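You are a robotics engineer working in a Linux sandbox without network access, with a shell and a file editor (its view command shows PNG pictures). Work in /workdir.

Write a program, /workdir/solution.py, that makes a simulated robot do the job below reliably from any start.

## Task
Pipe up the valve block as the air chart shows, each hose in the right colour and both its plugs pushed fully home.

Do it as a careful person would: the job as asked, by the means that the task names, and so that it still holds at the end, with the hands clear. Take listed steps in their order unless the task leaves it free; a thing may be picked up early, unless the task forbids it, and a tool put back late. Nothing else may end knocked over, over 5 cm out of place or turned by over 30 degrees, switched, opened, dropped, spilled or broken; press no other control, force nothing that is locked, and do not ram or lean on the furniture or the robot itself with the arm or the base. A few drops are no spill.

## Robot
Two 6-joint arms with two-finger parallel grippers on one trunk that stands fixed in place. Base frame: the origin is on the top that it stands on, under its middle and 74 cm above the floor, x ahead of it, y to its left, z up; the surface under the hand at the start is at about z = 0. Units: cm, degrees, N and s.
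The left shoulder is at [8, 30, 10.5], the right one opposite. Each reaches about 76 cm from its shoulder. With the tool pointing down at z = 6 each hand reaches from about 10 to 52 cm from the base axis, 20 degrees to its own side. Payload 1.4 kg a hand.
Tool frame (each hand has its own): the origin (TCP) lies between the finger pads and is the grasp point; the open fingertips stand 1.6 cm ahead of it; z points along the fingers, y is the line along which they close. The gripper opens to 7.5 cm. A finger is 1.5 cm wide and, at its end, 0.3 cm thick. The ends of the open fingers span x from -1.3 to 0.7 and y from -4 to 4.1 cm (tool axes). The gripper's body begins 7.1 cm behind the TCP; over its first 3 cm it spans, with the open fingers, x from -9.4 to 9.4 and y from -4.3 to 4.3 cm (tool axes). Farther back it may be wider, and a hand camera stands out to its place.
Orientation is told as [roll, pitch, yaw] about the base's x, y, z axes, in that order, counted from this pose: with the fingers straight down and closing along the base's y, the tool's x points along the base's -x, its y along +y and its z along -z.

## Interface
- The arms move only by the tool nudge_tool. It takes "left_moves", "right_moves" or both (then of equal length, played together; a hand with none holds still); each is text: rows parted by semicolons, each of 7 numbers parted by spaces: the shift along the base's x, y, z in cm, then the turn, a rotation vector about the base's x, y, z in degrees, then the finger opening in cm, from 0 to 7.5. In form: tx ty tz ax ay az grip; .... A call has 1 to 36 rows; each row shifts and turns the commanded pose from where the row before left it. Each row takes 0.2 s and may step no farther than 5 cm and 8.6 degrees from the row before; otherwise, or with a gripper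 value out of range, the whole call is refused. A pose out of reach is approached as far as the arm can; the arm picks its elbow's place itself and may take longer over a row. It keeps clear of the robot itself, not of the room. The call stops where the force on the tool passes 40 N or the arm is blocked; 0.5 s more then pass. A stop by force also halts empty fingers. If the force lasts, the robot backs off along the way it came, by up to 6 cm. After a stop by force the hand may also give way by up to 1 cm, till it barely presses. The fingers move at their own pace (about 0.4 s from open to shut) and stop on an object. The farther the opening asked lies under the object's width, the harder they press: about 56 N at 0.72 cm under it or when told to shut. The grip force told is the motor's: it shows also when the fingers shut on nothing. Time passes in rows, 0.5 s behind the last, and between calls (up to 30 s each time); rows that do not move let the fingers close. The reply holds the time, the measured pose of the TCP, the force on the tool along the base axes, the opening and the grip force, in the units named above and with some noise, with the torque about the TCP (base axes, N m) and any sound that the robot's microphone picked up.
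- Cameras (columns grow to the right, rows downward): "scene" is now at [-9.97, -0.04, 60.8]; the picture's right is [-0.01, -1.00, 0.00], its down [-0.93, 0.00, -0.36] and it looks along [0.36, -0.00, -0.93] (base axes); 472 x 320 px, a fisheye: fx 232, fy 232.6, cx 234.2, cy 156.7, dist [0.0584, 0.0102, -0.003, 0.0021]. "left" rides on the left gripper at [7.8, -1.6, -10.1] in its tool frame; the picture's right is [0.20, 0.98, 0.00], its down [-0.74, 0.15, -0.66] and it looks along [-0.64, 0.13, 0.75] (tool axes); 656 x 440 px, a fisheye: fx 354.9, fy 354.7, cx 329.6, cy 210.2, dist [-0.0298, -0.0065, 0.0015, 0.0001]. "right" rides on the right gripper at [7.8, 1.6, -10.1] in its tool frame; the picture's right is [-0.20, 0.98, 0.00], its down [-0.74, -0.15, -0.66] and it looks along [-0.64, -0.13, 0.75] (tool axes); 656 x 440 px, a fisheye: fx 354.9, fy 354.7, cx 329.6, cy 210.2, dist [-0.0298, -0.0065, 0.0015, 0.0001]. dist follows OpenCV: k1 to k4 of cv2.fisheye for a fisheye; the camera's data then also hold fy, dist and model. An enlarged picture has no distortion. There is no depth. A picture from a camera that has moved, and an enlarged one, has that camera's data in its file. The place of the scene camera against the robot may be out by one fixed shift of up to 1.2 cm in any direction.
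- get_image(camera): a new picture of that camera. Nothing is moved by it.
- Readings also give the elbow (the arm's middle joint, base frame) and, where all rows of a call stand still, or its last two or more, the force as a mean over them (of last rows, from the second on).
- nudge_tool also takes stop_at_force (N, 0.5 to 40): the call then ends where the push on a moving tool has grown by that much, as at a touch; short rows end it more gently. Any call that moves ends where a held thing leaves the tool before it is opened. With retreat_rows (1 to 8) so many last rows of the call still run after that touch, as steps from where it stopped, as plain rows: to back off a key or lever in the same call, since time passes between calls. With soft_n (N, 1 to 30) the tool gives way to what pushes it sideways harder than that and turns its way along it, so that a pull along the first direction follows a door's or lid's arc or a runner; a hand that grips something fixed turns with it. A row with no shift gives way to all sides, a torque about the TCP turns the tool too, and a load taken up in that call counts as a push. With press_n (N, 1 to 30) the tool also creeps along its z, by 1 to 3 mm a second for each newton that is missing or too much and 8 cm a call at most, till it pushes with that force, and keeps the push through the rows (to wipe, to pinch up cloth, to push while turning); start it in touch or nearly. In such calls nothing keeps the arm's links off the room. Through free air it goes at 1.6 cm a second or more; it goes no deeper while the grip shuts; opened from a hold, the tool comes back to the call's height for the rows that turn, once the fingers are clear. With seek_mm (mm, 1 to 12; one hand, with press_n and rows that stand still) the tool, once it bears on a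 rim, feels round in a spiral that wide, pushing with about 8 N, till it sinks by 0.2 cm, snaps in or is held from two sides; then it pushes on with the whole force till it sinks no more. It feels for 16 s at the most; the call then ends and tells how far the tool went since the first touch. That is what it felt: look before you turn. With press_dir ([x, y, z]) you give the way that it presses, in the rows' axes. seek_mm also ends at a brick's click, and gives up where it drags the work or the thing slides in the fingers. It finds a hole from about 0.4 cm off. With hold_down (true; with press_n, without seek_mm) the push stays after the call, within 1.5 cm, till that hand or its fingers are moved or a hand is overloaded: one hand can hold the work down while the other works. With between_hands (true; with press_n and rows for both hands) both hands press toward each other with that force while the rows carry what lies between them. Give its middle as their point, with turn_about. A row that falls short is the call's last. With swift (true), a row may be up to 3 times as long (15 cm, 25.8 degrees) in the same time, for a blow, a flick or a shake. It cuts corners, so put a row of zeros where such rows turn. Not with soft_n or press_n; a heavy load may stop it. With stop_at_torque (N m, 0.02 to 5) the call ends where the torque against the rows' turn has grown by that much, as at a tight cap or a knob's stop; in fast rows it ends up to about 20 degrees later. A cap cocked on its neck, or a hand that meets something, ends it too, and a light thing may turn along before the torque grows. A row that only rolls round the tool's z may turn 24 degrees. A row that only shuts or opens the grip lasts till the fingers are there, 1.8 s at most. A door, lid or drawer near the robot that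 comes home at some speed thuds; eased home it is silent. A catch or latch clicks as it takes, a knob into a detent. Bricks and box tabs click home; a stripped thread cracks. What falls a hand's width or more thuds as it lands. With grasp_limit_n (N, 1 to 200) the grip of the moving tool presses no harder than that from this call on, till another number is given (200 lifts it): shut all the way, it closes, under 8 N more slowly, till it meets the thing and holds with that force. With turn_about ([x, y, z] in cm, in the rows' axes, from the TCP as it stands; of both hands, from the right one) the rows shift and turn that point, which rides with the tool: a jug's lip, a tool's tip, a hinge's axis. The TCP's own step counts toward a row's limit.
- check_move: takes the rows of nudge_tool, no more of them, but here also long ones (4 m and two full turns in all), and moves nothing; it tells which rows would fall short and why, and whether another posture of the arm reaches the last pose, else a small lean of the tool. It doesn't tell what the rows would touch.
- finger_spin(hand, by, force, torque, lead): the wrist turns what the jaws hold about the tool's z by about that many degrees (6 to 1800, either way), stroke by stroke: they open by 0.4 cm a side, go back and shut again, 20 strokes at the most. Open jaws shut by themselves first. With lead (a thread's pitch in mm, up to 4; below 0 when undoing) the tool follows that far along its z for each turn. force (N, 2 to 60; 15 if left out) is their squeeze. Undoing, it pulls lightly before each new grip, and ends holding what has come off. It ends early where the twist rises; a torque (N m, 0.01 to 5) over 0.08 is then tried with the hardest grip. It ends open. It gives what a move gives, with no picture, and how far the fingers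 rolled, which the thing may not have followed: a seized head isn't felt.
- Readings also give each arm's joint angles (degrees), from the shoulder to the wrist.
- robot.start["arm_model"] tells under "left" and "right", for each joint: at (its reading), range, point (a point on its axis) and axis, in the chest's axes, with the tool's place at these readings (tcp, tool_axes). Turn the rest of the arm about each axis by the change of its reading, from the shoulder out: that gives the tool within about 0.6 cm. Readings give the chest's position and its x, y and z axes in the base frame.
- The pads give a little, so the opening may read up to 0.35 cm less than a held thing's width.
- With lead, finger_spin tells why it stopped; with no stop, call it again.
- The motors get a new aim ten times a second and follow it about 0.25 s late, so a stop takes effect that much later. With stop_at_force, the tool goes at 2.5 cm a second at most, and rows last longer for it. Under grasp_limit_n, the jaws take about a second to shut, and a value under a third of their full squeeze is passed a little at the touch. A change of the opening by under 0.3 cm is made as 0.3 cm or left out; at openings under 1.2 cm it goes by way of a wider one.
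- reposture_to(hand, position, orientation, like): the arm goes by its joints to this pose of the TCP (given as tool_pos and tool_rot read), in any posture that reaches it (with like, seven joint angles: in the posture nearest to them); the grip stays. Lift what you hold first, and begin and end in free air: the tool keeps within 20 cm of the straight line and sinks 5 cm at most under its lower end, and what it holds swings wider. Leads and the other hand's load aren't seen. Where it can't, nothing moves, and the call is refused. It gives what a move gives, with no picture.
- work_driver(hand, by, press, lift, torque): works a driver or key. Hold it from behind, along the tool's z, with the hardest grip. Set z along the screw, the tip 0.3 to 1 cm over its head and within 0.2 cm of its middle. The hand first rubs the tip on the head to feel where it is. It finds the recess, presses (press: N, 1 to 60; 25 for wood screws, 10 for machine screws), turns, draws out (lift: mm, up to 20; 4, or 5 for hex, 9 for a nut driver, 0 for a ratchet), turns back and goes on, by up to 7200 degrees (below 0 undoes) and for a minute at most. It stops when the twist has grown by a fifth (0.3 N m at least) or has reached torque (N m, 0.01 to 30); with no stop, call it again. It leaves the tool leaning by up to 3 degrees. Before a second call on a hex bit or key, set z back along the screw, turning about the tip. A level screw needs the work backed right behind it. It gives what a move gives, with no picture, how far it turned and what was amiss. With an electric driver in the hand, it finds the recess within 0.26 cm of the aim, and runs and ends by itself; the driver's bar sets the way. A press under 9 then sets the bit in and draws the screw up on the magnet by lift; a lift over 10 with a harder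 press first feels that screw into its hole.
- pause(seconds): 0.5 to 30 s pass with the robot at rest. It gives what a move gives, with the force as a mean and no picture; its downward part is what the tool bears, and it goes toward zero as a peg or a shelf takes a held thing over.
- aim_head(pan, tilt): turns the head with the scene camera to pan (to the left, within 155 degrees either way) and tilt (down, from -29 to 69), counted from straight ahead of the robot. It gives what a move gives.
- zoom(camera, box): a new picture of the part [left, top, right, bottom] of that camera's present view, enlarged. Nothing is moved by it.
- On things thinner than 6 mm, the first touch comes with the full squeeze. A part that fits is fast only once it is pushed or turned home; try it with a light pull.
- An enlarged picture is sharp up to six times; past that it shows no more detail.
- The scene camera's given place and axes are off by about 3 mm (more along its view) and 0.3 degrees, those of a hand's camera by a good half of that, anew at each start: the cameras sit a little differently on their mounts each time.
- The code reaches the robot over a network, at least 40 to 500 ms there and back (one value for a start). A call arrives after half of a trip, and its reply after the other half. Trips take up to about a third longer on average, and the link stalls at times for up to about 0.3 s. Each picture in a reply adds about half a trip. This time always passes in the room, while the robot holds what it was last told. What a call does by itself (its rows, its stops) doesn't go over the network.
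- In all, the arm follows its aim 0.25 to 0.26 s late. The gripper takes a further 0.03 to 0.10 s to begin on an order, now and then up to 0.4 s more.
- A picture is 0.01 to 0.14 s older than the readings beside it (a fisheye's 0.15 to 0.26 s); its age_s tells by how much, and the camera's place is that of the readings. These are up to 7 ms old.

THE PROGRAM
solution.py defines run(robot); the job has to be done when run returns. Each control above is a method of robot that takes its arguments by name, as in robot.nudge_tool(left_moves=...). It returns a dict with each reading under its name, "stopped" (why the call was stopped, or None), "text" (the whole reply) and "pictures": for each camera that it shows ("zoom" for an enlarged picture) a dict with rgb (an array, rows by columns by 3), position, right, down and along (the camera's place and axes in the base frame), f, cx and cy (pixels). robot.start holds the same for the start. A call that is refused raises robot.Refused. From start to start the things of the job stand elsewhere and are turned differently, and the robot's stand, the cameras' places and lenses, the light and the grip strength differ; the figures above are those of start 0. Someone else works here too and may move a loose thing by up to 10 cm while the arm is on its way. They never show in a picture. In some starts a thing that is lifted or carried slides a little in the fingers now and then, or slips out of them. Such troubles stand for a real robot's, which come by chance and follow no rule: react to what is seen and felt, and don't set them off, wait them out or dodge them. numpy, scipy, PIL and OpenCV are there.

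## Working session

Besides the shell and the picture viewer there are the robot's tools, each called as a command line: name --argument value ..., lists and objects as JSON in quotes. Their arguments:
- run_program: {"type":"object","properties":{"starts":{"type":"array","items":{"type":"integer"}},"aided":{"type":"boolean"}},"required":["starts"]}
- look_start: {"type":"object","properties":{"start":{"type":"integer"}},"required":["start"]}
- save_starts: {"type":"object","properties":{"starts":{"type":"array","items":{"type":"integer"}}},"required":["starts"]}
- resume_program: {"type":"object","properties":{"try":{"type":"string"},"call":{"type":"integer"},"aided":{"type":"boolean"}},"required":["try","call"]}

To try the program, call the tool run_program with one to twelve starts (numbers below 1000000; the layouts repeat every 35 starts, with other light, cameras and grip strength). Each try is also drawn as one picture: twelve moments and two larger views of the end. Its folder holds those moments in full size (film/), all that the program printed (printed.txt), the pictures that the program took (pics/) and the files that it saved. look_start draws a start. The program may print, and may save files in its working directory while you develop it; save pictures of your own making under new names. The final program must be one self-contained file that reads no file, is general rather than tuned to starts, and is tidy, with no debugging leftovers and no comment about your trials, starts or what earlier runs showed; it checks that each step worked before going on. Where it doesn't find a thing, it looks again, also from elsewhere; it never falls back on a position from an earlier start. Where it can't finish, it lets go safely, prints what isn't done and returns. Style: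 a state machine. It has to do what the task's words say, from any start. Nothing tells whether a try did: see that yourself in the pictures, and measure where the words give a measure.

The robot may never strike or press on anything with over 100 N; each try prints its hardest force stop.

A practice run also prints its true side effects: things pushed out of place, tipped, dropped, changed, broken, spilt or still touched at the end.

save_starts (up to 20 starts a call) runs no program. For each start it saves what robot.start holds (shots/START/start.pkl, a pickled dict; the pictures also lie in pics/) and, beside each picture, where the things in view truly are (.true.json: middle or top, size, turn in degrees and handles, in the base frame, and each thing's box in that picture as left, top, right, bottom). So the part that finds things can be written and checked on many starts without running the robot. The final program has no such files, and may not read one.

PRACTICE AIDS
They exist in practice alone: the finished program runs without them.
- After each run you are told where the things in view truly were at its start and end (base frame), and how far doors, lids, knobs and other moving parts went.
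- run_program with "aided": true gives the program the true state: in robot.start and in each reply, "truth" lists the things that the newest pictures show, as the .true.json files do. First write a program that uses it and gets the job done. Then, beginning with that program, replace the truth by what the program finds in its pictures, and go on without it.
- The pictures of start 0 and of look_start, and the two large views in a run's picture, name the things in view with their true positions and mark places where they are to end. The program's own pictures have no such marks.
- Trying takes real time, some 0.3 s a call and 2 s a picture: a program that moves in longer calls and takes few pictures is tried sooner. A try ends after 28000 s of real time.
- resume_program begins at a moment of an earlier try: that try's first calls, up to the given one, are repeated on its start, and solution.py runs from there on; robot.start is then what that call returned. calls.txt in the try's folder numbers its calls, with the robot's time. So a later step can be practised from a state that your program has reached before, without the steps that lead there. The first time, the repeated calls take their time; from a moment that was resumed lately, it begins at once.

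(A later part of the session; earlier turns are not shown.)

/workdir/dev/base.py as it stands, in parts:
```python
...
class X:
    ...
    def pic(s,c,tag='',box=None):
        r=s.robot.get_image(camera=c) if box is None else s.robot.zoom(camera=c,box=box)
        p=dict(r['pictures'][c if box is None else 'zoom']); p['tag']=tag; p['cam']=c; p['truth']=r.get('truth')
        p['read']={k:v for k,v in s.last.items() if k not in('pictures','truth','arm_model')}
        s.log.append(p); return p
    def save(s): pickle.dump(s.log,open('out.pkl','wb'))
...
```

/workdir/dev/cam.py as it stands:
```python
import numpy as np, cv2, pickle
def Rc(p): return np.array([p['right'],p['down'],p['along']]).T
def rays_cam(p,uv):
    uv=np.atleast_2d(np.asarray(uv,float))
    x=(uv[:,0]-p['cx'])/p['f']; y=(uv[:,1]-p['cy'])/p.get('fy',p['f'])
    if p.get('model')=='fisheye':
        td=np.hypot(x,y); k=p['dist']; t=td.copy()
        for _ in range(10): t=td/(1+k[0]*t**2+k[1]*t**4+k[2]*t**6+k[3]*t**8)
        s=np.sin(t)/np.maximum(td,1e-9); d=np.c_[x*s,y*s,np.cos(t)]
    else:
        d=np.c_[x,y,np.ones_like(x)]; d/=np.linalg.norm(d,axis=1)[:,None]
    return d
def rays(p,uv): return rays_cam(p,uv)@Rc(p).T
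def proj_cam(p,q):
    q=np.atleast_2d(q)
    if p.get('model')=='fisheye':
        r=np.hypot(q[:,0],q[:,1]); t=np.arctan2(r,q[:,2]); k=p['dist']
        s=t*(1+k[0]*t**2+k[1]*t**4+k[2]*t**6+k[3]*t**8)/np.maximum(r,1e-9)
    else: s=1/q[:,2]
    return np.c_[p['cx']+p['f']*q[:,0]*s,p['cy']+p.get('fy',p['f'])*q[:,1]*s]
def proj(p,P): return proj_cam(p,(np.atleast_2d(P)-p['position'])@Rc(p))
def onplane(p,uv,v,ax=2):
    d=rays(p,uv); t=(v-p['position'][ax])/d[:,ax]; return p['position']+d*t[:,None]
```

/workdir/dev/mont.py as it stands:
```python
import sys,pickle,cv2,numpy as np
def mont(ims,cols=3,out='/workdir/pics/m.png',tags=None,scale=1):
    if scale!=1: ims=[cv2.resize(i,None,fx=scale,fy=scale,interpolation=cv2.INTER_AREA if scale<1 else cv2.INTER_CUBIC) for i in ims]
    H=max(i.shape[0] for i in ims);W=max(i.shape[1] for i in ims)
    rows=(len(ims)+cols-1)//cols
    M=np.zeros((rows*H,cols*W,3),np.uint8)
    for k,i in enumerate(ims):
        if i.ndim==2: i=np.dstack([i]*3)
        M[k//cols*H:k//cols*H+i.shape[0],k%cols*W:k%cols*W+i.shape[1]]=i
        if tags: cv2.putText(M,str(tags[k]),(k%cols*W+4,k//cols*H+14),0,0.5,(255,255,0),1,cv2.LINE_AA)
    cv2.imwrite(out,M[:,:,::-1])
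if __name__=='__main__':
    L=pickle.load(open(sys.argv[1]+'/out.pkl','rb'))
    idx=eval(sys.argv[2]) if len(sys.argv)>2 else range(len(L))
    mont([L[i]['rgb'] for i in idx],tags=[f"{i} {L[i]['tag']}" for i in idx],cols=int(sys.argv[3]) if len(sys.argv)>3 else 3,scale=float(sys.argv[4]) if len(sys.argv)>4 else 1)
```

run_program --starts '[0,2,3,4]' --aided true

```text
start 0: the program ran to its end; ended at 8 s after 13 calls; force stops 3, the hardest at 71 N; side effects: none; picture: runs/007_start0/film.png
truly, at the start (base frame, cm): blue air hose middle [31.1, 28.4, 0.3]; blue hose plug middle [31.7, 47.4, 0.7], turned 177.0 degrees; blue hose plug middle [30.4, 9.3, 0.7], turned -2.0 degrees; blue air hose middle [17.5, 23.7, 0.3]; blue hose plug middle [23.6, 41.8, 0.7], turned 160.0 degrees; blue hose plug middle [11.3, 5.7, 0.7], turned -18.0 degrees; orange air hose middle [27.7, -7.7, 0.4]; orange hose plug middle [24.5, 11.0, 1.1], turned -179.0 degrees; orange hose plug middle [32.1, -26.3, 0.6], turned 13.0 degrees; orange air hose middle [19.4, -8.3, 0.4]; orange hose plug middle [15.9, 10.4, 0.6], turned -173.0 degrees; orange hose plug middle [24.5, -26.7, 0.6], turned 15.0 degrees; white air hose middle [23.0, 4.7, 0.5]; white hose plug middle [27.7, 28.8, 0.7], turned 169.0 degrees; white hose plug middle [15.2, -18.3, 0.7], turned -61.0 degrees; blue stock tote middle [32.0, -55.0, 3.8], turned -90.0 degrees
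truly, at the end (base frame, cm): blue air hose middle [31.1, 28.4, 0.3]; blue hose plug middle [31.7, 47.4, 0.7], turned 177.0 degrees; blue hose plug middle [30.4, 9.3, 0.7], turned -2.0 degrees; blue air hose middle [17.5, 23.7, 0.3]; blue hose plug middle [23.6, 41.8, 0.7], turned 160.0 degrees; blue hose plug middle [11.3, 5.7, 0.7], turned -18.0 degrees; orange air hose middle [27.7, -7.7, 0.4]; orange hose plug middle [24.5, 11.0, 1.1], turned -179.0 degrees; orange hose plug middle [32.1, -26.3, 0.6], turned 13.0 degrees; orange air hose middle [19.4, -8.3, 0.4]; orange hose plug middle [15.9, 10.4, 0.6], turned -173.0 degrees; orange hose plug middle [24.5, -26.7, 0.6], turned 15.0 degrees; white air hose middle [23.0, 4.7, 0.5]; white hose plug middle [27.7, 28.8, 0.7], turned 169.0 degrees; white hose plug middle [15.2, -18.3, 0.7], turned -61.0 degrees; blue stock tote middle [32.0, -55.0, 3.8], turned -90.0 degrees
 left t 1.2 cmd [30. 34. 20.] [ -0. -28.  10.] pos [37.86, 30.59, 14.39] [-0.3, -5.9, 2.1] F [-0.3, 0.0, -1.8] w 3.25 0.0 q [-1.2, 14.7, 0.0, 82.9, 76.5, 89.8, 0.9] stopped in row 3 (right hand): the force on the tool passed its limit at 45 N (the readings are from after the stop); the commanded pose is now the measured one []
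 right t 1.2 cmd [ 30. -32.  20.] [  0. -28. -10.] pos [39.83, -28.55, 12.79] [3.7, -8.8, -3.1] F [-3.8, 2.1, -3.1] w 3.82 46.9 q [0.5, 15.9, 0.0, 84.9, 70.2, 86.8, 3.5] stopped in row 3 (right hand): the force on the tool passed its limit at 45 N (the readings are from after the stop); the commanded pose is now the measured one []
 left t 2.5 cmd [24. 50. 20.] [  0. -28.  50.] pos [36.18, 33.88, 14.41] [-0.3, -4.3, 10.2] F [-2.6, -1.2, -1.9] w 3.25 0.0 q [-7.7, 12.9, 0.0, 85.3, 77.5, 89.9, 2.5] stopped in row 3 (right hand): the force on the tool passed its limit at 45 N (the readings are from after the stop); the commanded pose is now the measured one []
 right t 2.5 cmd [ 24. -50.  20.] [ -0. -28. -50.] pos [39.65, -28.45, 12.54] [13.9, -8.4, -10.6] F [-2.2, 2.7, -3.5] w 4.06 54.8 q [-4.5, 14.3, 0.0, 88.7, 67.2, 77.0, 6.2] stopped in row 3 (right hand): the force on the tool passed its limit at 45 N (the readings are from after the stop); the commanded pose is now the measured one []
 left t 3.7 cmd [ 5. 58. 20.] [  0. -28.  92.] pos [33.06, 35.22, 14.42] [-0.1, -4.0, 16.2] F [0.9, -1.0, -0.1] w 3.25 0.0 q [-11.6, 6.8, 0.0, 92.5, 76.7, 90.2, 4.6] stopped in row 3 (right hand): the force on the tool passed its limit at 71 N (the readings are from after the stop); the commanded pose is now the measured one []
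 right t 3.7 cmd [  5. -58.  20.] [  0. -28. -92.] pos [37.78, -28.65, 12.79] [17.5, -11.6, -17.8] F [-4.7, -1.8, 7.5] w 3.25 0.1 q [-6.8, 5.3, 0.0, 99.4, 60.5, 75.0, 11.1] stopped in row 3 (right hand): the force on the tool passed its limit at 71 N (the readings are from after the stop); the commanded pose is now the measured one []

start 2: the program ran to its end; ended at 10 s after 13 calls; force stops 0; side effects: none; picture: runs/007_start2/film.png
truly, at the start (base frame, cm): blue air hose middle [31.1, 22.2, 0.3]; blue hose plug middle [31.9, 41.2, 0.7], turned 176.0 degrees; blue hose plug middle [30.3, 3.1, 0.7], turned -2.0 degrees; blue air hose middle [26.0, 26.5, 0.3]; blue hose plug middle [28.1, 45.5, 0.7], turned 172.0 degrees; blue hose plug middle [24.0, 7.6, 0.7], turned -6.0 degrees; orange air hose middle [31.7, -26.8, 0.3]; orange hose plug middle [31.7, -7.7, 0.7], turned 179.0 degrees; orange hose plug middle [31.8, -45.8, 0.7], turned 1.0 degrees; orange air hose middle [21.2, -24.3, 0.3]; orange hose plug middle [18.4, -5.5, 0.7], turned -173.0 degrees; orange hose plug middle [24.0, -43.2, 0.7], turned 9.0 degrees; white air hose middle [16.6, 6.5, 0.3]; white hose plug middle [14.7, 31.0, 0.7], turned 5.0 degrees; white hose plug middle [18.6, -18.0, 0.7], turned 5.0 degrees; blue stock tote middle [32.0, 60.0, 3.8], turned -90.0 degrees
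truly, at the end (base frame, cm): blue air hose middle [31.1, 22.2, 0.3]; blue hose plug middle [31.9, 41.2, 0.7], turned 176.0 degrees; blue hose plug middle [30.3, 3.1, 0.7], turned -2.0 degrees; blue air hose middle [26.0, 26.5, 0.3]; blue hose plug middle [28.1, 45.5, 0.7], turned 172.0 degrees; blue hose plug middle [24.0, 7.6, 0.7], turned -6.0 degrees; orange air hose middle [31.7, -26.8, 0.3]; orange hose plug middle [31.7, -7.7, 0.7], turned 179.0 degrees; orange hose plug middle [31.8, -45.8, 0.7], turned 1.0 degrees; orange air hose middle [21.2, -24.3, 0.3]; orange hose plug middle [18.4, -5.5, 0.7], turned -173.0 degrees; orange hose plug middle [24.0, -43.2, 0.7], turned 9.0 degrees; white air hose middle [16.6, 6.5, 0.3]; white hose plug middle [14.7, 31.0, 0.7], turned 5.0 degrees; white hose plug middle [18.6, -18.0, 0.7], turned 5.0 degrees; blue stock tote middle [32.0, -60.0, 3.8], turned -90.0 degrees
 left t 1.4 cmd [30. 34. 20.] [ -0. -28.  10.] pos [29.72, 34.01, 19.8] [-0.1, -26.8, 10.1] F [0.0, 0.1, 1.7] w 3.15 0.1 q [-9.6, -19.5, 0.0, 105.1, 67.6, 90.2, 0.5] None []
 right t 1.4 cmd [ 30. -32.  20.] [  0. -28. -10.] pos [29.4, -31.62, 19.82] [0.3, -26.7, -10.8] F [0.6, 0.2, 0.9] w 3.15 0.0 q [-3.0, -20.5, 0.0, 105.7, 68.3, 93.2, 7.1] None []
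 left t 3.4 cmd [24. 50. 20.] [  0. -28.  50.] pos [24.02, 50.01, 19.92] [0.1, -27.5, 49.2] F [-1.0, -0.4, -0.5] w 3.15 0.0 q [-47.7, -14.1, 0.0, 101.4, 65.3, 90.8, 1.3] None []
 right t 3.4 cmd [ 24. -50.  20.] [ -0. -28. -50.] pos [23.71, -49.81, 19.87] [-0.3, -27.6, -49.8] F [-0.5, 1.3, -1.0] w 3.15 0.0 q [-47.7, -15.0, 0.0, 102.1, 65.3, 91.3, 1.9] None []
 left t 5.3 cmd [ 5. 58. 20.] [  0. -28.  92.] pos [4.9, 57.86, 19.85] [0.0, -27.3, 92.3] F [-0.7, -1.0, -1.5] w 3.15 0.0 q [-92.2, -12.0, 0.0, 99.9, 64.8, 90.0, 0.1] None []
 right t 5.3 cmd [  5. -58.  20.] [  0. -28. -92.] pos [5.24, -57.44, 20.04] [-0.3, -27.6, -91.7] F [0.2, 2.1, -1.2] w 3.15 0.0 q [-91.4, -13.1, 0.0, 100.4, 65.1, 90.4, 0.3] None []

start 3: the program ran to its end; ended at 8 s after 13 calls; force stops 0; side effects: none; picture: runs/007_start3/film.png
truly, at the start (base frame, cm): blue air hose middle [21.4, 12.1, 0.7]; blue hose plug middle [23.1, 30.3, 0.6], turned 7.0 degrees; blue hose plug middle [11.3, -3.0, 0.7], turned 133.0 degrees; blue air hose middle [31.4, 26.6, 0.3]; blue hose plug middle [29.7, 45.6, 0.7], turned -176.0 degrees; blue hose plug middle [33.1, 7.6, 0.7], turned 6.0 degrees; orange air hose middle [33.7, -27.9, 0.3]; orange hose plug middle [32.0, -8.9, 0.7], turned -176.0 degrees; orange hose plug middle [35.5, -46.8, 0.7], turned 6.0 degrees; orange air hose middle [14.4, -13.1, 0.4]; orange hose plug middle [11.0, 5.5, 0.7], turned 18.0 degrees; white air hose middle [17.8, 9.9, 0.3]; white hose plug middle [16.6, -14.6, 0.7], turned -9.0 degrees; blue stock tote middle [32.0, 60.0, 3.8], turned -90.0 degrees; blue stock tote middle [62.0, 60.0, 3.8], turned -90.0 degrees; blue stock tote middle [32.0, -60.0, 3.8], turned -90.0 degrees
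truly, at the end (base frame, cm): blue air hose middle [21.4, 12.1, 0.7]; blue hose plug middle [23.1, 30.3, 0.6], turned 7.0 degrees; blue hose plug middle [11.3, -3.0, 0.7], turned 133.0 degrees; blue air hose middle [31.4, 26.6, 0.3]; blue hose plug middle [29.7, 45.6, 0.7], turned -176.0 degrees; blue hose plug middle [33.1, 7.6, 0.7], turned 6.0 degrees; orange air hose middle [33.7, -27.9, 0.3]; orange hose plug middle [32.0, -8.9, 0.7], turned -176.0 degrees; orange hose plug middle [35.5, -46.8, 0.7], turned 6.0 degrees; orange air hose middle [14.4, -13.1, 0.4]; orange hose plug middle [11.0, 5.5, 0.7], turned 18.0 degrees; orange hose plug middle [14.2, -32.0, 0.6], turned 175.0 degrees; white air hose middle [17.8, 9.9, 0.3]; white hose plug middle [19.2, 34.2, 0.7], turned -10.0 degrees; white hose plug middle [16.6, -14.6, 0.7], turned -9.0 degrees; blue stock tote middle [32.0, 60.0, 3.8], turned -90.0 degrees
 left t 1.4 cmd [30. 34. 20.] [ -0. -28.  10.] pos [29.73, 33.96, 19.72] [-0.3, -26.8, 10.2] F [0.7, 0.0, 0.5] w 3.2 0.0 q [-9.6, -19.6, 0.0, 105.4, 67.4, 90.0, 0.5] None []
 right t 1.4 cmd [ 30. -32.  20.] [  0. -28. -10.] pos [29.52, -31.87, 19.69] [0.4, -26.7, -11.1] F [-0.7, -0.2, 1.3] w 3.2 0.1 q [-3.7, -20.3, 0.0, 105.8, 68.0, 92.9, 6.6] None []
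 left t 3.0 cmd [24. 50. 20.] [  0. -28.  50.] pos [23.7, 49.78, 19.85] [0.1, -27.3, 48.9] F [-1.4, 0.2, -1.7] w 3.2 0.0 q [-47.9, -14.8, 0.0, 102.0, 65.5, 90.5, 0.8] None []
 right t 3.0 cmd [ 24. -50.  20.] [ -0. -28. -50.] pos [23.79, -49.7, 19.8] [-0.2, -27.5, -49.9] F [-0.3, 0.0, -1.8] w 3.2 0.1 q [-47.5, -14.9, 0.0, 102.3, 65.2, 91.3, 2.2] None []
 left t 4.9 cmd [ 5. 58. 20.] [  0. -28.  92.] pos [5.08, 57.6, 19.71] [0.3, -27.3, 92.2] F [0.9, -0.5, -2.0] w 3.2 0.0 q [-91.7, -12.6, 0.0, 100.7, 64.6, 90.5, 0.5] None []
 right t 4.9 cmd [  5. -58.  20.] [  0. -28. -92.] pos [4.82, -57.8, 19.8] [-0.1, -27.5, -92.4] F [0.2, 0.6, -1.9] w 3.2 0.0 q [-92.4, -12.3, 0.0, 100.3, 64.6, 90.1, 0.0] None []

start 4: the program ran to its end; ended at 10 s after 13 calls; force stops 0; side effects: none; picture: runs/007_start4/film.png
truly, at the start (base frame, cm): blue air hose middle [33.2, 27.7, 0.3]; blue hose plug middle [33.9, 46.8, 0.7], turned 177.0 degrees; blue hose plug middle [32.5, 8.7, 0.7], turned -1.0 degrees; blue air hose middle [25.4, 26.6, 0.3]; blue hose plug middle [23.0, 45.5, 0.7], turned -174.0 degrees; blue hose plug middle [27.8, 7.7, 0.7], turned 8.0 degrees; orange air hose middle [31.3, -22.6, 0.3]; orange hose plug middle [31.3, -3.5, 0.7], turned 179.0 degrees; orange hose plug middle [31.3, -41.6, 0.7], turned 1.0 degrees; orange air hose middle [20.9, -14.8, 0.4]; orange hose plug middle [16.0, 3.6, 0.7], turned 13.0 degrees; orange hose plug middle [25.3, -33.3, 0.6], turned -167.0 degrees; white air hose middle [16.0, 5.3, 0.5]; white hose plug middle [14.5, 29.2, 0.6], turned 9.0 degrees; white hose plug middle [8.2, -16.7, 0.6], turned 141.0 degrees; blue stock tote middle [32.0, 60.0, 3.8], turned -90.0 degrees
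truly, at the end (base frame, cm): blue air hose middle [33.2, 27.7, 0.3]; blue hose plug middle [33.9, 46.8, 0.7], turned 177.0 degrees; blue hose plug middle [32.5, 8.7, 0.7], turned -1.0 degrees; blue air hose middle [25.4, 26.6, 0.3]; blue hose plug middle [23.0, 45.5, 0.7], turned -174.0 degrees; blue hose plug middle [27.8, 7.7, 0.7], turned 8.0 degrees; orange air hose middle [31.3, -22.6, 0.3]; orange hose plug middle [31.3, -3.5, 0.7], turned 179.0 degrees; orange hose plug middle [31.3, -41.6, 0.7], turned 1.0 degrees; orange air hose middle [20.9, -14.8, 0.4]; orange hose plug middle [16.0, 3.6, 0.7], turned 13.0 degrees; orange hose plug middle [25.3, -33.3, 0.6], turned -167.0 degrees; white air hose middle [16.0, 5.3, 0.5]; white hose plug middle [14.5, 29.2, 0.6], turned 9.0 degrees; white hose plug middle [8.2, -16.7, 0.6], turned 141.0 degrees; blue stock tote middle [32.0, -60.0, 3.8], turned -90.0 degrees
 left t 1.7 cmd [30. 34. 20.] [ -0. -28.  10.] pos [29.86, 33.89, 19.69] [0.0, -27.3, 10.6] F [-0.2, -0.3, 1.6] w 3.19 0.0 q [-9.0, -19.8, 0.0, 105.8, 66.7, 90.7, 1.4] None []
 right t 1.7 cmd [ 30. -32.  20.] [  0. -28. -10.] pos [29.64, -31.93, 19.88] [0.0, -27.3, -10.6] F [1.9, 0.4, 1.0] w 3.19 0.1 q [-3.6, -20.5, 0.0, 105.7, 67.7, 93.2, 6.2] None []
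 left t 3.6 cmd [24. 50. 20.] [  0. -28.  50.] pos [23.87, 49.7, 19.78] [0.2, -27.7, 49.4] F [-1.7, 0.3, -1.3] w 3.19 0.1 q [-47.4, -15.1, 0.0, 102.5, 64.9, 91.1, 1.8] None []
 right t 3.6 cmd [ 24. -50.  20.] [ -0. -28. -50.] pos [23.7, -49.67, 19.91] [-0.2, -27.6, -50.4] F [0.0, 1.7, -1.2] w 3.19 0.0 q [-47.5, -15.2, 0.0, 102.3, 65.3, 91.5, 2.6] None []
 left t 5.5 cmd [ 5. 58. 20.] [  0. -28.  92.] pos [4.95, 57.61, 19.68] [0.1, -27.1, 92.0] F [0.0, 0.2, -1.7] w 3.19 0.0 q [-92.1, -12.5, 0.0, 100.6, 64.7, 90.1, -0.1] None []
 right t 5.5 cmd [  5. -58.  20.] [  0. -28. -92.] pos [5.02, -57.7, 19.94] [0.0, -27.4, -92.3] F [-0.6, 1.4, -1.5] w 3.19 0.1 q [-92.0, -12.4, 0.0, 100.0, 65.0, 90.2, 0.3] None []
```

```bash
cd /workdir; ls runs; python3 dev/mont.py runs/009_start3 "range(9)" 4 0.9
```

```text
002_start1
003_start0
004_start0
005_start0
006_start0
007_start0
007_start2
007_start3
007_start4Traceback (most recent call last):
  File "/workdir/dev/mont.py", line 13, in <module>
    L=pickle.load(open(sys.argv[1]+'/out.pkl','rb'))
                  ~~~~^^^^^^^^^^^^^^^^^^^^^^^^^^^^^
FileNotFoundError: [Errno 2] No such file or directory: 'runs/009_start3/out.pkl'
```

```bash
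cd /workdir; python3 dev/mont.py runs/007_start3 "range(9)" 5 0.8
```

```text
(no output)
```

View /workdir/pics/m.png

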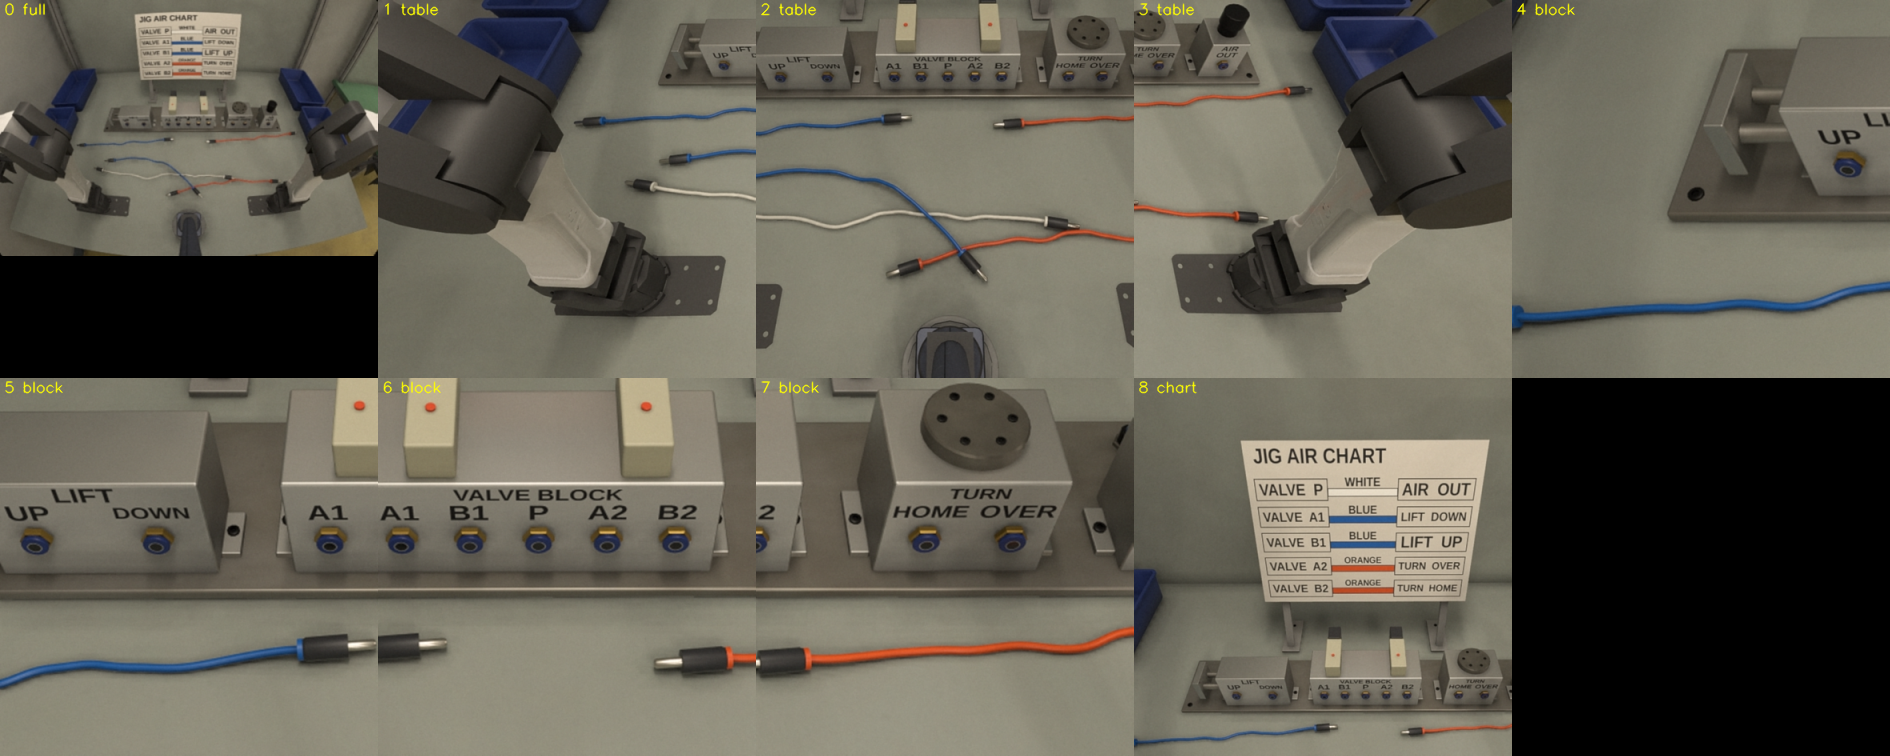

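```bash
cd /workdir; cat > dev/e5.py <<'EOF'
def run(robot):
    x=X(robot)
    for pan in (95,-95):
        robot.aim_head(pan=pan,tilt=40); x.pic('scene',str(pan))
    x.save()
EOF
cat dev/base.py dev/cam.py dev/e5.py > solution.py
```

```text
(no output)
```

run_program --starts '[3,10]'

```text
start 3: the program ran to its end; ended at 6 s after 4 calls; force stops 0; side effects: none; picture: runs/008_start3/film.png
truly, at the start (base frame, cm): blue air hose middle [21.4, 12.1, 0.7]; blue hose plug middle [23.1, 30.3, 0.6], turned 7.0 degrees; blue hose plug middle [11.3, -3.0, 0.7], turned 133.0 degrees; blue air hose middle [31.4, 26.6, 0.3]; blue hose plug middle [29.7, 45.6, 0.7], turned -176.0 degrees; blue hose plug middle [33.1, 7.6, 0.7], turned 6.0 degrees; orange air hose middle [33.7, -27.9, 0.3]; orange hose plug middle [32.0, -8.9, 0.7], turned -176.0 degrees; orange hose plug middle [35.5, -46.8, 0.7], turned 6.0 degrees; orange air hose middle [14.4, -13.1, 0.4]; orange hose plug middle [11.0, 5.5, 0.7], turned 18.0 degrees; white air hose middle [17.8, 9.9, 0.3]; white hose plug middle [16.6, -14.6, 0.7], turned -9.0 degrees; blue stock tote middle [32.0, 60.0, 3.8], turned -90.0 degrees; blue stock tote middle [62.0, 60.0, 3.8], turned -90.0 degrees; blue stock tote middle [32.0, -60.0, 3.8], turned -90.0 degrees
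truly, at the end (base frame, cm): blue air hose middle [21.4, 12.1, 0.7]; blue hose plug middle [23.1, 30.3, 0.6], turned 7.0 degrees; blue hose plug middle [11.3, -3.0, 0.7], turned 133.0 degrees; blue air hose middle [31.4, 26.6, 0.3]; blue hose plug middle [29.7, 45.6, 0.7], turned -176.0 degrees; blue hose plug middle [33.1, 7.6, 0.7], turned 6.0 degrees; orange air hose middle [33.7, -27.9, 0.3]; orange hose plug middle [32.0, -8.9, 0.7], turned -176.0 degrees; orange hose plug middle [35.5, -46.8, 0.7], turned 6.0 degrees; orange air hose middle [14.4, -13.1, 0.4]; orange hose plug middle [11.0, 5.5, 0.7], turned 18.0 degrees; white air hose middle [17.8, 9.9, 0.3]; white hose plug middle [16.6, -14.6, 0.7], turned -9.0 degrees; blue stock tote middle [32.0, 60.0, 3.8], turned -90.0 degrees; blue stock tote middle [62.0, 60.0, 3.8], turned -90.0 degrees; blue stock tote middle [32.0, -60.0, 3.8], turned -90.0 degrees

start 10: the program ran to its end; ended at 6 s after 4 calls; force stops 0; side effects: none; picture: runs/008_start10/film.png
truly, at the start (base frame, cm): blue air hose middle [32.2, 39.0, 0.3]; blue hose plug middle [31.5, 58.0, 0.7], turned -179.0 degrees; blue hose plug middle [33.0, 20.0, 0.7], turned 3.0 degrees; blue air hose middle [21.0, 35.7, 0.3]; blue hose plug middle [18.4, 54.5, 0.7], turned -173.0 degrees; blue hose plug middle [23.8, 16.8, 0.7], turned 9.0 degrees; orange air hose middle [30.4, -16.6, 0.3]; orange hose plug middle [31.8, 2.4, 0.7], turned 174.0 degrees; orange hose plug middle [29.0, -35.6, 0.7], turned -4.0 degrees; orange air hose middle [25.6, -13.7, 0.3]; orange hose plug middle [27.7, 5.3, 0.7], turned 173.0 degrees; orange hose plug middle [23.6, -32.6, 0.7], turned -6.0 degrees; white air hose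 middle [18.0, 9.1, 0.3]; white hose plug middle [18.4, -15.5, 0.7], turned 1.0 degrees; blue stock tote middle [32.0, -50.0, 3.8], turned -90.0 degrees; blue stock tote middle [62.0, -50.0, 3.8], turned -90.0 degrees
truly, at the end (base frame, cm): blue air hose middle [32.2, 39.0, 0.3]; blue hose plug middle [31.5, 58.0, 0.7], turned -179.0 degrees; blue hose plug middle [33.0, 20.0, 0.7], turned 3.0 degrees; blue air hose middle [21.0, 35.7, 0.3]; orange air hose middle [30.4, -16.6, 0.3]; orange hose plug middle [31.8, 2.4, 0.7], turned 174.0 degrees; orange hose plug middle [29.0, -35.6, 0.7], turned -4.0 degrees; orange air hose middle [25.6, -13.7, 0.3]; orange hose plug middle [27.7, 5.3, 0.7], turned 173.0 degrees; orange hose plug middle [23.6, -32.6, 0.7], turned -6.0 degrees; white air hose middle [18.0, 9.1, 0.3]; white hose plug middle [18.4, -15.5, 0.7], turned 1.0 degrees; blue stock tote middle [32.0, -50.0, 3.8], turned -90.0 degrees; blue stock tote middle [62.0, -50.0, 3.8], turned -90.0 degrees; blue stock tote middle [32.0, 70.0, 3.8], turned -90.0 degrees
```

```bash
cd /workdir; python3 -c "
import sys,pickle; sys.path.insert(0,'dev')
from mont import mont
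L=pickle.load(open('runs/008_start3/out.pkl','rb'))+pickle.load(open('runs/008_start10/out.pkl','rb'))
mont([p['rgb'] for p in L],2,scale=1.5)"
```

```text
(no output)
```

View /workdir/pics/m.png

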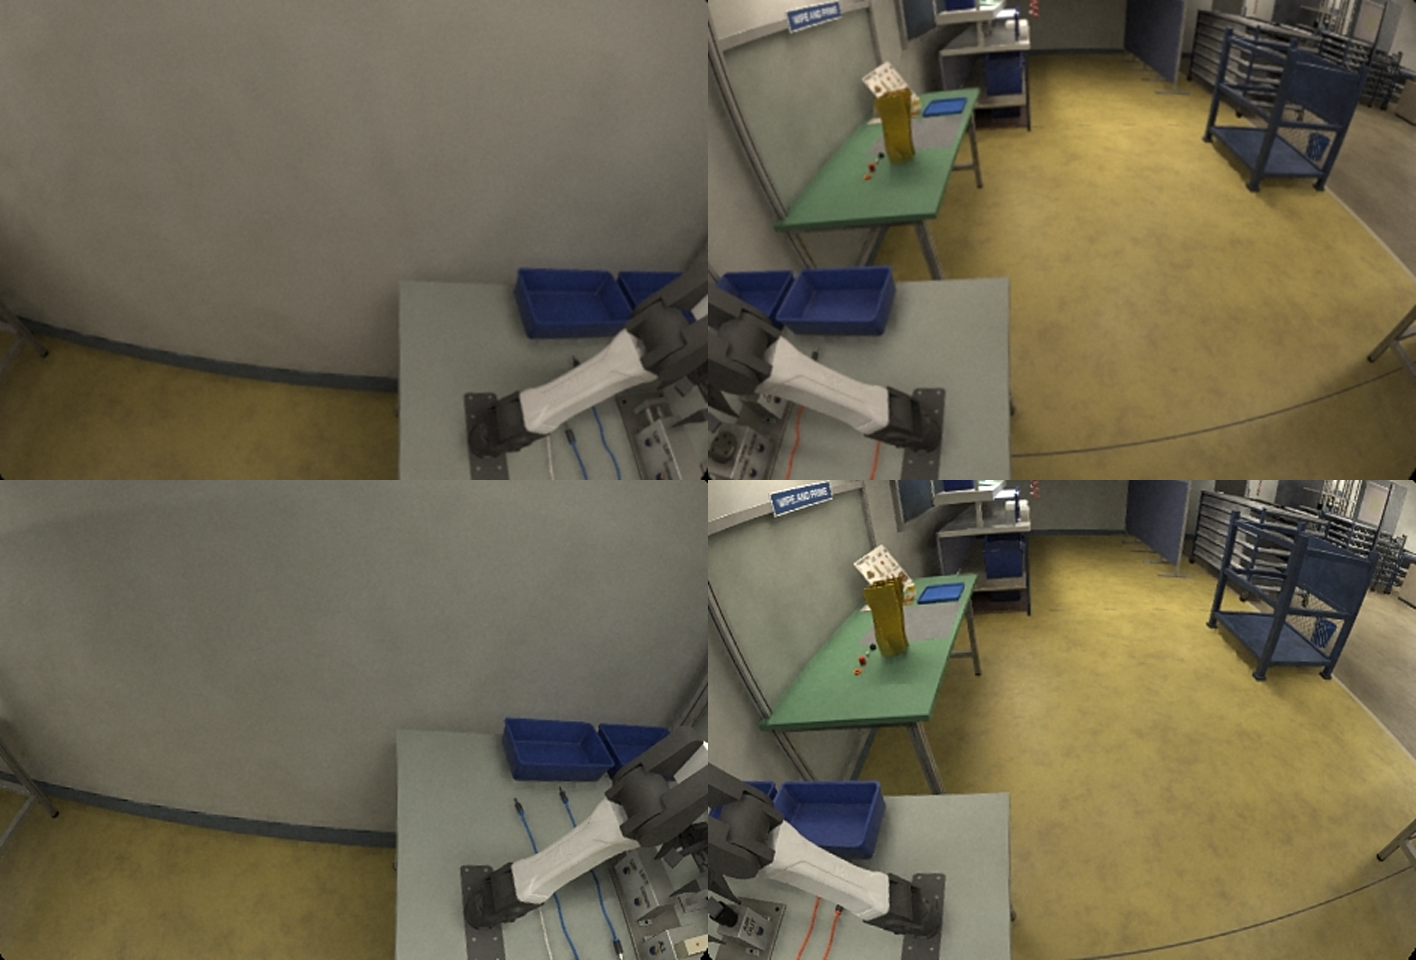

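```bash
cd /workdir; cat > dev/a4.py <<'EOF'
import sys; sys.path.insert(0,'dev')
from cam import *
np.set_printoptions(precision=2,suppress=True,linewidth=160)
p=pickle.load(open('runs/007_start3/out.pkl','rb'))[8]
uv=(np.array([[1241,440],[1489,440],[1264,601],[1466,600]])-[1134,378])/.8
for x in (48,50,52): print(onplane(p,uv,x,0))
print('foot',onplane(p,(np.array([[1281,651],[1303,651],[1287,622]])-[1134,378])/.8,0), 'port',onplane(p,(np.array([[1366,697]])-[1134,378])/.8,4.5))
L=pickle.load(open('runs/005_start0/out.pkl','rb'))
for q in L[1:6]: q['position']=np.array([-6.8,-.33,63.42])
q=L[3]; f=lambda a:(np.array(a,float)-[590,0])/.9
print('plate foot',onplane(q,f([[700,294]]),0)); xp=onplane(q,f([[700,294]]),0)[0,0]
t=onplane(q,f([[700,286]]),xp,0); print('plate top',t)
b=onplane(q,f([[700,267],[884,267]]),t[0,2]); print('block foot',b)
print('block top',onplane(q,f([[700,180],[888,180]]),b[0,0],0)); zt=onplane(q,f([[700,180]]),b[0,0],0)[0,2]
print('block back',onplane(q,f([[700,86]]),zt))
s=onplane(q,f([[786,173],[835,173]]),zt); print('solenoid foot',s); print('sol top',onplane(q,f([[786,148]]),s[0,0],0))
q=L[5]; f=lambda a:(np.array(a,float)-[1180,0])/.9
print('reg face',onplane(q,f([[1322,181],[1411,181],[1287,255],[1376,255]]),b[0,0],0))
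print('reg back',onplane(q,f([[1301,116],[1385,116]]),zt))
k=onplane(q,f([[1357,163],[1355,140]]),zt); print('knob foot',k); print('knob top',onplane(q,f([[1373,105],[1375,128]]),k[1,0],0), 'plate corner',onplane(q,f([[1441,273]]),t[0,2]))
q=L[1]; f=lambda a:np.array(a,float)/.9
print('lift face',onplane(q,f([[152,181],[354,181]]),b[0,0],0),'plate corner',onplane(q,f([[55,276],[119,127]]),t[0,2]))
EOF
python3 dev/a4.py
```

```text
[[ 48.    15.63  45.  ]
 [ 48.   -15.96  45.  ]
 [ 48.    17.87  19.89]
 [ 48.   -18.32  20.12]]
[[ 50.    16.19  44.35]
 [ 50.   -16.54  44.36]
 [ 50.    18.51  18.34]
 [ 50.   -18.97  18.58]]
[[ 52.    16.75  43.71]
 [ 52.   -17.11  43.71]
 [ 52.    19.15  16.8 ]
 [ 52.   -19.63  17.05]]
foot [[55.34 19.19  0.  ]
 [55.34 14.08  0.  ]
 [65.48 19.06  0.  ]] port [[38.2  -0.48  4.5 ]]
plate foot [[37.12  5.58  0.  ]]
plate top [[37.12  5.53  0.84]]
block foot [[38.52  5.6   0.84]
 [38.53 -5.52  0.84]]
block top [[38.52  5.12  9.05]
 [38.52 -5.32  9.06]]
block back [[45.76  5.48  9.05]]
solenoid foot [[39.03  0.35  9.05]
 [39.03 -2.38  9.05]]
sol top [[39.03  0.33 11.17]]
reg face [[ 38.52 -25.67   9.14]
 [ 38.52 -31.33   9.14]
 [ 38.52 -25.45   1.14]
 [ 38.52 -31.6    1.15]]
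reg back [[ 44.27 -25.6    9.05]
 [ 44.27 -31.24   9.05]]
knob foot [[ 40.11 -28.32   9.05]
 [ 42.11 -28.69   9.05]]
knob top [[ 42.11 -28.84  12.38]
 [ 42.11 -29.64  10.22]] plate corner [[ 37.23 -35.82   0.84]]
lift face [[38.52 32.84  9.06]
 [38.52 20.03  9.08]] plate corner [[36.94 41.93  0.84]
 [50.73 41.99  0.84]]
```

```bash
mkdir -p /workdir/dev/src; cd /workdir; cat > dev/src/p0_head.py <<'EOF'
"""Pipe up the valve block as the air chart shows.

The head camera finds the fittings, reads the chart and maps the hoses. Each plug is then
taken by its body, lined up with its fitting in the hand camera, pushed home and tugged.
Lengths are in cm, angles in degrees, forces in N.
"""
import itertools
from dataclasses import dataclass, field

import cv2
import numpy as np
from scipy import ndimage
from scipy.optimize import least_squares, linear_sum_assignment
from scipy.spatial.transform import Rotation

AHEAD, LEFT, UP = np.eye(3)

# The robot.
SIDES = {"left": 1, "right": -1}
ARM_BASE = {"left": np.array([6.0, 30.0, 0.0]), "right": np.array([6.0, -30.0, 0.0])}
TOOL_DOWN = np.diag([-1.0, 1.0, -1.0])
JOINT_LIMITS = np.array([[-148, 173], [-88, 118], [2, 175], [-88, 88], [2, 178], [-118, 118]])
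LEAN = 28.0
TRAVEL_Z = 19.0

# The jig, in its own frame: origin in the mouth of the middle fitting, x into the block.
PORT_Y = np.array([25.0, 18.0, 8.0, 4.0, 0.0, -4.0, -8.0, -18.0, -23.0, -33.5])
VALVE_PORTS = [2, 3, 4, 5, 6]
OTHER_PORTS = [0, 1, 7, 8, 9]
PORT_Z = 4.7
FACE_X = 1.15
BORE_R, RING_R = 0.41, 0.75
CHART_FOOT = np.array([19.0, 0.0, 8.0])
CHART_TILT = 20.0

# The plug, measured back from its tip.
PLUG_LENGTH, BODY_FRONT, BODY_REAR, COLLAR_FRONT = 4.5, 1.6, 4.05, 4.2
STEM_R, BODY_R, COLLAR_R, HOSE_R = 0.3, 0.7, 0.63, 0.25
COLOURS = ("blue", "orange", "white")

EOF
cat > dev/src/p1_geom.py <<'EOF'

# ---------------------------------------------------------------- geometry

def unit(v):
    v = np.asarray(v, float)
    return v / np.maximum(np.linalg.norm(v, axis=-1, keepdims=True), 1e-12)


def heading(angle):
    a = np.radians(angle)
    return np.stack([np.cos(a), np.sin(a), np.zeros_like(a)], axis=-1)


def bearing(v):
    return np.degrees(np.arctan2(v[..., 1], v[..., 0]))


def wrap(angle):
    return (angle + 180.0) % 360.0 - 180.0


def spin(vector):
    return Rotation.from_rotvec(vector, degrees=True).as_matrix()


def spin_of(matrix):
    return Rotation.from_matrix(matrix).as_rotvec(degrees=True)


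def turn_onto(a, b):
    """The smallest rotation vector that turns direction a onto direction b."""
    axis = np.cross(a, b)
    return unit(axis) * np.degrees(np.arctan2(np.linalg.norm(axis), a @ b))


@dataclass
class Pose:
    pos: np.ndarray
    rot: np.ndarray

    def __matmul__(self, other):
        return Pose(self.place(other.pos), self.rot @ other.rot)

    def inverse(self):
        return Pose(-self.rot.T @ self.pos, self.rot.T)

    def place(self, points):
        return np.asarray(points) @ self.rot.T + self.pos

    def local(self, points):
        return (np.asarray(points) - self.pos) @ self.rot

    def shifted(self, shift):
        return Pose(self.pos + shift, self.rot)

    def turned(self, vector, about):
        turn = spin(vector)
        return Pose(about + turn @ (self.pos - about), turn @ self.rot)

    def toward(self, other, share):
        turn = spin(share * spin_of(other.rot @ self.rot.T))
        return Pose(self.pos + share * (other.pos - self.pos), turn @ self.rot)


def tool_axes(yaw, lean=LEAN, roll=0.0):
    """Fingers down and leaning toward `yaw`, then rolled about that heading."""
    return spin(UP * yaw) @ spin(AHEAD * roll) @ spin(-LEFT * lean) @ TOOL_DOWN


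def tool_angles(rot):
    """The yaw, lean and roll that tool_axes takes."""
    yaw, roll, pitch = Rotation.from_matrix(rot @ TOOL_DOWN).as_euler("ZXY", degrees=True)
    return np.array([yaw, -pitch, roll])


def arm_posture(side, pose):
    """Joint angles for a tool pose and the place of the wrist's first joint, or None."""
    upper, fore = 26.4, 25.2
    wrist = pose.place([-4.4, 0.0, -16.63])
    azimuth = bearing(wrist - ARM_BASE[side])
    out, across = heading(azimuth), heading(azimuth + 90.0)
    fingers = pose.rot[:, 2]
    link = unit(fingers - (fingers @ across) * across)
    knuckle = wrist - 7.36 * link
    reach, height = (knuckle - ARM_BASE[side]) @ out - 2.0, knuckle[2] - 10.5
    span = np.hypot(reach, height)
    if not 8.0 < span < upper + fore - 0.5:
        return None
    shoulder = np.degrees(np.arctan2(reach, height)
                          - np.arccos((upper**2 + span**2 - fore**2) / (2 * upper * span)))
    elbow = 193.75 - np.degrees(np.arccos((upper**2 + fore**2 - span**2) / (2 * upper * fore)))
    pitch = wrap(np.degrees(np.arctan2(link @ out, link[2])) - shoulder - elbow)
    swing = 90.0 + SIDES[side] * np.degrees(np.arcsin(fingers @ across))
    roll = SIDES[side] * turn_onto(np.cross(across, link), pose.rot[:, 0]) @ -fingers
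    return np.array([-SIDES[side] * azimuth, shoulder, elbow, pitch, swing, roll]), knuckle


def joint_margin(side, pose):
    posture = arm_posture(side, pose)
    if posture is None:
        return -90.0
    return min((posture[0] - JOINT_LIMITS[:, 0]).min(), (JOINT_LIMITS[:, 1] - posture[0]).min())


# ---------------------------------------------------------------- pictures

class Picture:
    """A white-balanced picture with its lens and the pose of its camera."""

    def __init__(self, data, gains=None):
        rgb = np.asarray(data["rgb"], np.float32)
        self.gains = self.grey_gains(rgb) if gains is None else gains
        self.rgb = rgb * self.gains
        u, _, v = np.linalg.svd(np.array([data["right"], data["down"], data["along"]]).T)
        self.pose = Pose(np.array(data["position"], float), u @ v)
        self.focal = np.array([data["f"], data.get("fy", data["f"])], float)
        self.centre = np.array([data["cx"], data["cy"]], float)
        self.dist = data["dist"] if data.get("model") == "fisheye" else None
        self.size = np.array(rgb.shape[1::-1])

    @staticmethod
    def grey_gains(rgb):
        pixels = cv2.blur(rgb, (5, 5))[::4, ::4].reshape(-1, 3) + 1.0
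        level = pixels.mean(axis=1)
        pixels = pixels[(level > np.percentile(level, 45)) & (level < 245)]
        tint = np.median(pixels / pixels.mean(axis=1, keepdims=True), axis=0)
        return (1.0 / tint).astype(np.float32)

    def bent(self, angle):
        square = angle * angle
        k = self.dist
        return 1 + square * (k[0] + square * (k[1] + square * (k[2] + square * k[3])))

    def pixels(self, points, pose=None):
        q = (pose or self.pose).local(points)
        if self.dist is None:
            scale = 1.0 / np.maximum(q[..., 2], 1e-3)
        else:
            radius = np.maximum(np.hypot(q[..., 0], q[..., 1]), 1e-9)
            angle = np.arctan2(radius, q[..., 2])
            scale = angle * self.bent(angle) / radius
        return q[..., :2] * scale[..., None] * self.focal + self.centre

    def rays(self, pixels):
        xy = (np.asarray(pixels, float) - self.centre) / self.focal
        depth = np.ones(xy.shape[:-1])
        if self.dist is not None:
            radius = np.maximum(np.linalg.norm(xy, axis=-1), 1e-9)
            angle = radius
            for _ in range(8):
                angle = radius / self.bent(angle)
            depth = radius / np.tan(angle)
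        return unit(np.concatenate([xy, depth[..., None]], axis=-1)) @ self.pose.rot.T

    def inside(self, pixels, border=0.0):
        return ((pixels >= border) & (pixels <= self.size - 1 - border)).all(axis=-1)

    def colours(self, points, pose=None):
        return lookup(self.rgb, self.pixels(points, pose))


def lookup(image, pixels):
    """Bilinear samples of an image at an array of (column, row) places."""
    flat = np.clip(pixels.reshape(-1, 2), -1e4, 1e4).astype(np.float32)
    padded = np.resize(flat, ((len(flat) + 1023) // 1024, 1024, 2))
    values = cv2.remap(image, padded, None, cv2.INTER_LINEAR, borderMode=cv2.BORDER_REPLICATE)
    channels = image.shape[2:]
    return values.reshape((-1,) + channels)[:len(flat)].reshape(pixels.shape[:-1] + channels)


def sheet(centre, right, down, half_width, half_height, step):
    """A grid of points on a plane, laid out like a picture."""
    columns = np.arange(-round(half_width / step), round(half_width / step) + 1) * step
    rows = np.arange(-round(half_height / step), round(half_height / step) + 1) * step
    return centre + columns[None, :, None] * right + rows[:, None, None] * down


def ramp(values, low, high):
    return np.clip((values - low) / (high - low), 0.0, 1.0)


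def blur(image, sigma):
    return cv2.GaussianBlur(image, (0, 0), sigma)


def brightness(rgb):
    return rgb.mean(axis=-1)


def ring_blue(rgb):
    red, green, blue = np.moveaxis(rgb, -1, 0)
    return ramp((blue - np.maximum(red, green)) / (blue + 12), 0.1, 0.35)


def brass(rgb):
    red, green, blue = np.moveaxis(rgb, -1, 0)
    return (ramp((np.minimum(red, green) - blue) / (red + 12), 0.1, 0.3)
            * ramp((red - green) / (red + 12), 0.5, 0.35))


def hose_blue(rgb):
    red, green, blue = np.moveaxis(rgb, -1, 0)
    return ramp((blue - red) / (blue + 12), 0.25, 0.55) * ramp((green - red) / (blue + 12), 0.1, 0.22)


def hose_orange(rgb):
    red, green, _ = np.moveaxis(rgb, -1, 0)
    return ramp((red - green) / (red + 12), 0.25, 0.45)


def peak_offset(before, peak, after):
    bend = np.minimum(before - 2 * peak + after, -1e-9)
    return np.clip(0.5 * (before - after) / bend, -0.5, 0.5)


def best_match(scores):
    """The top of a score map as (column, row), finer than a pixel, and its height."""
    inner = scores[1:-1, 1:-1]
    row, column = np.add(np.unravel_index(inner.argmax(), inner.shape), 1)
    return np.array([column + peak_offset(*scores[row, column - 1:column + 2]),
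                     row + peak_offset(*scores[row - 1:row + 2, column])]), scores[row, column]

EOF
cat > dev/t_ik.py <<'EOF'
exec(open('dev/src/p0_head.py').read()+open('dev/src/p1_geom.py').read())
import re
np.set_printoptions(precision=1,suppress=True,linewidth=160)
for f in ('runs/005_start0/printed.txt','runs/006_start0/printed.txt'):
  for l in list(open(f))[::3]:
    m=re.search(r'(left|right) t.*pos (\[.*?\]) (\[.*?\]).* q (\[.*?\])',l)
    if m:
        P=Pose(np.array(eval(m[2])),Rotation.from_euler('xyz',eval(m[3]),degrees=True).as_matrix()@TOOL_DOWN)
        print(m[1],arm_posture(m[1],P)[0],np.delete(eval(m[4]),2),tool_angles(P.rot))
EOF
python3 dev/t_ik.py
```

```text
left [-27.4  -8.1  99.5  69.7  86.2 -11.3] [-27.4  -8.2  99.6  69.7  86.2 -11.2] [15.5 19.3  0.1]
left [ 46.8  -9.5 123.9  47.7 107.3  43.3] [ 46.8  -9.6 123.9  47.8 107.3  43.4] [-0.7 24.7 -0.3]
right [ 25.5 -25.3 134.9  48.  100.   22.9] [ 25.4 -25.3 134.9  48.  100.   22.8] [ 0.6 24.4  0. ]
left [ 16.9   1.1 109.1  70.1  90.3  16.4] [ 16.9   1.  109.2  70.1  90.3  16.4] [-0.5 -0.2  0.4]
right [-11.4 -14.3 111.1  63.8  91.    3.2] [-11.4 -14.3 111.   63.9  91.    3.1] [-14.7  19.4   0.1]
left [ 30.4   1.8 123.2  38.5  62.9 -56.8] [ 30.4   1.6 123.2  38.6  63.  -56.9] [-91.3  31.4   0. ]
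left [ 30.4   4.4 126.7  32.4  62.7 -57.1] [ 30.4   4.3 126.7  32.5  62.7 -57. ] [-91.5  31.6  -0. ]
left [ 30.3   1.1 120.9  41.2  62.7 -57.1] [ 30.4   1.1 120.9  41.4  62.7 -57.1] [-91.5  31.7   0.2]
```

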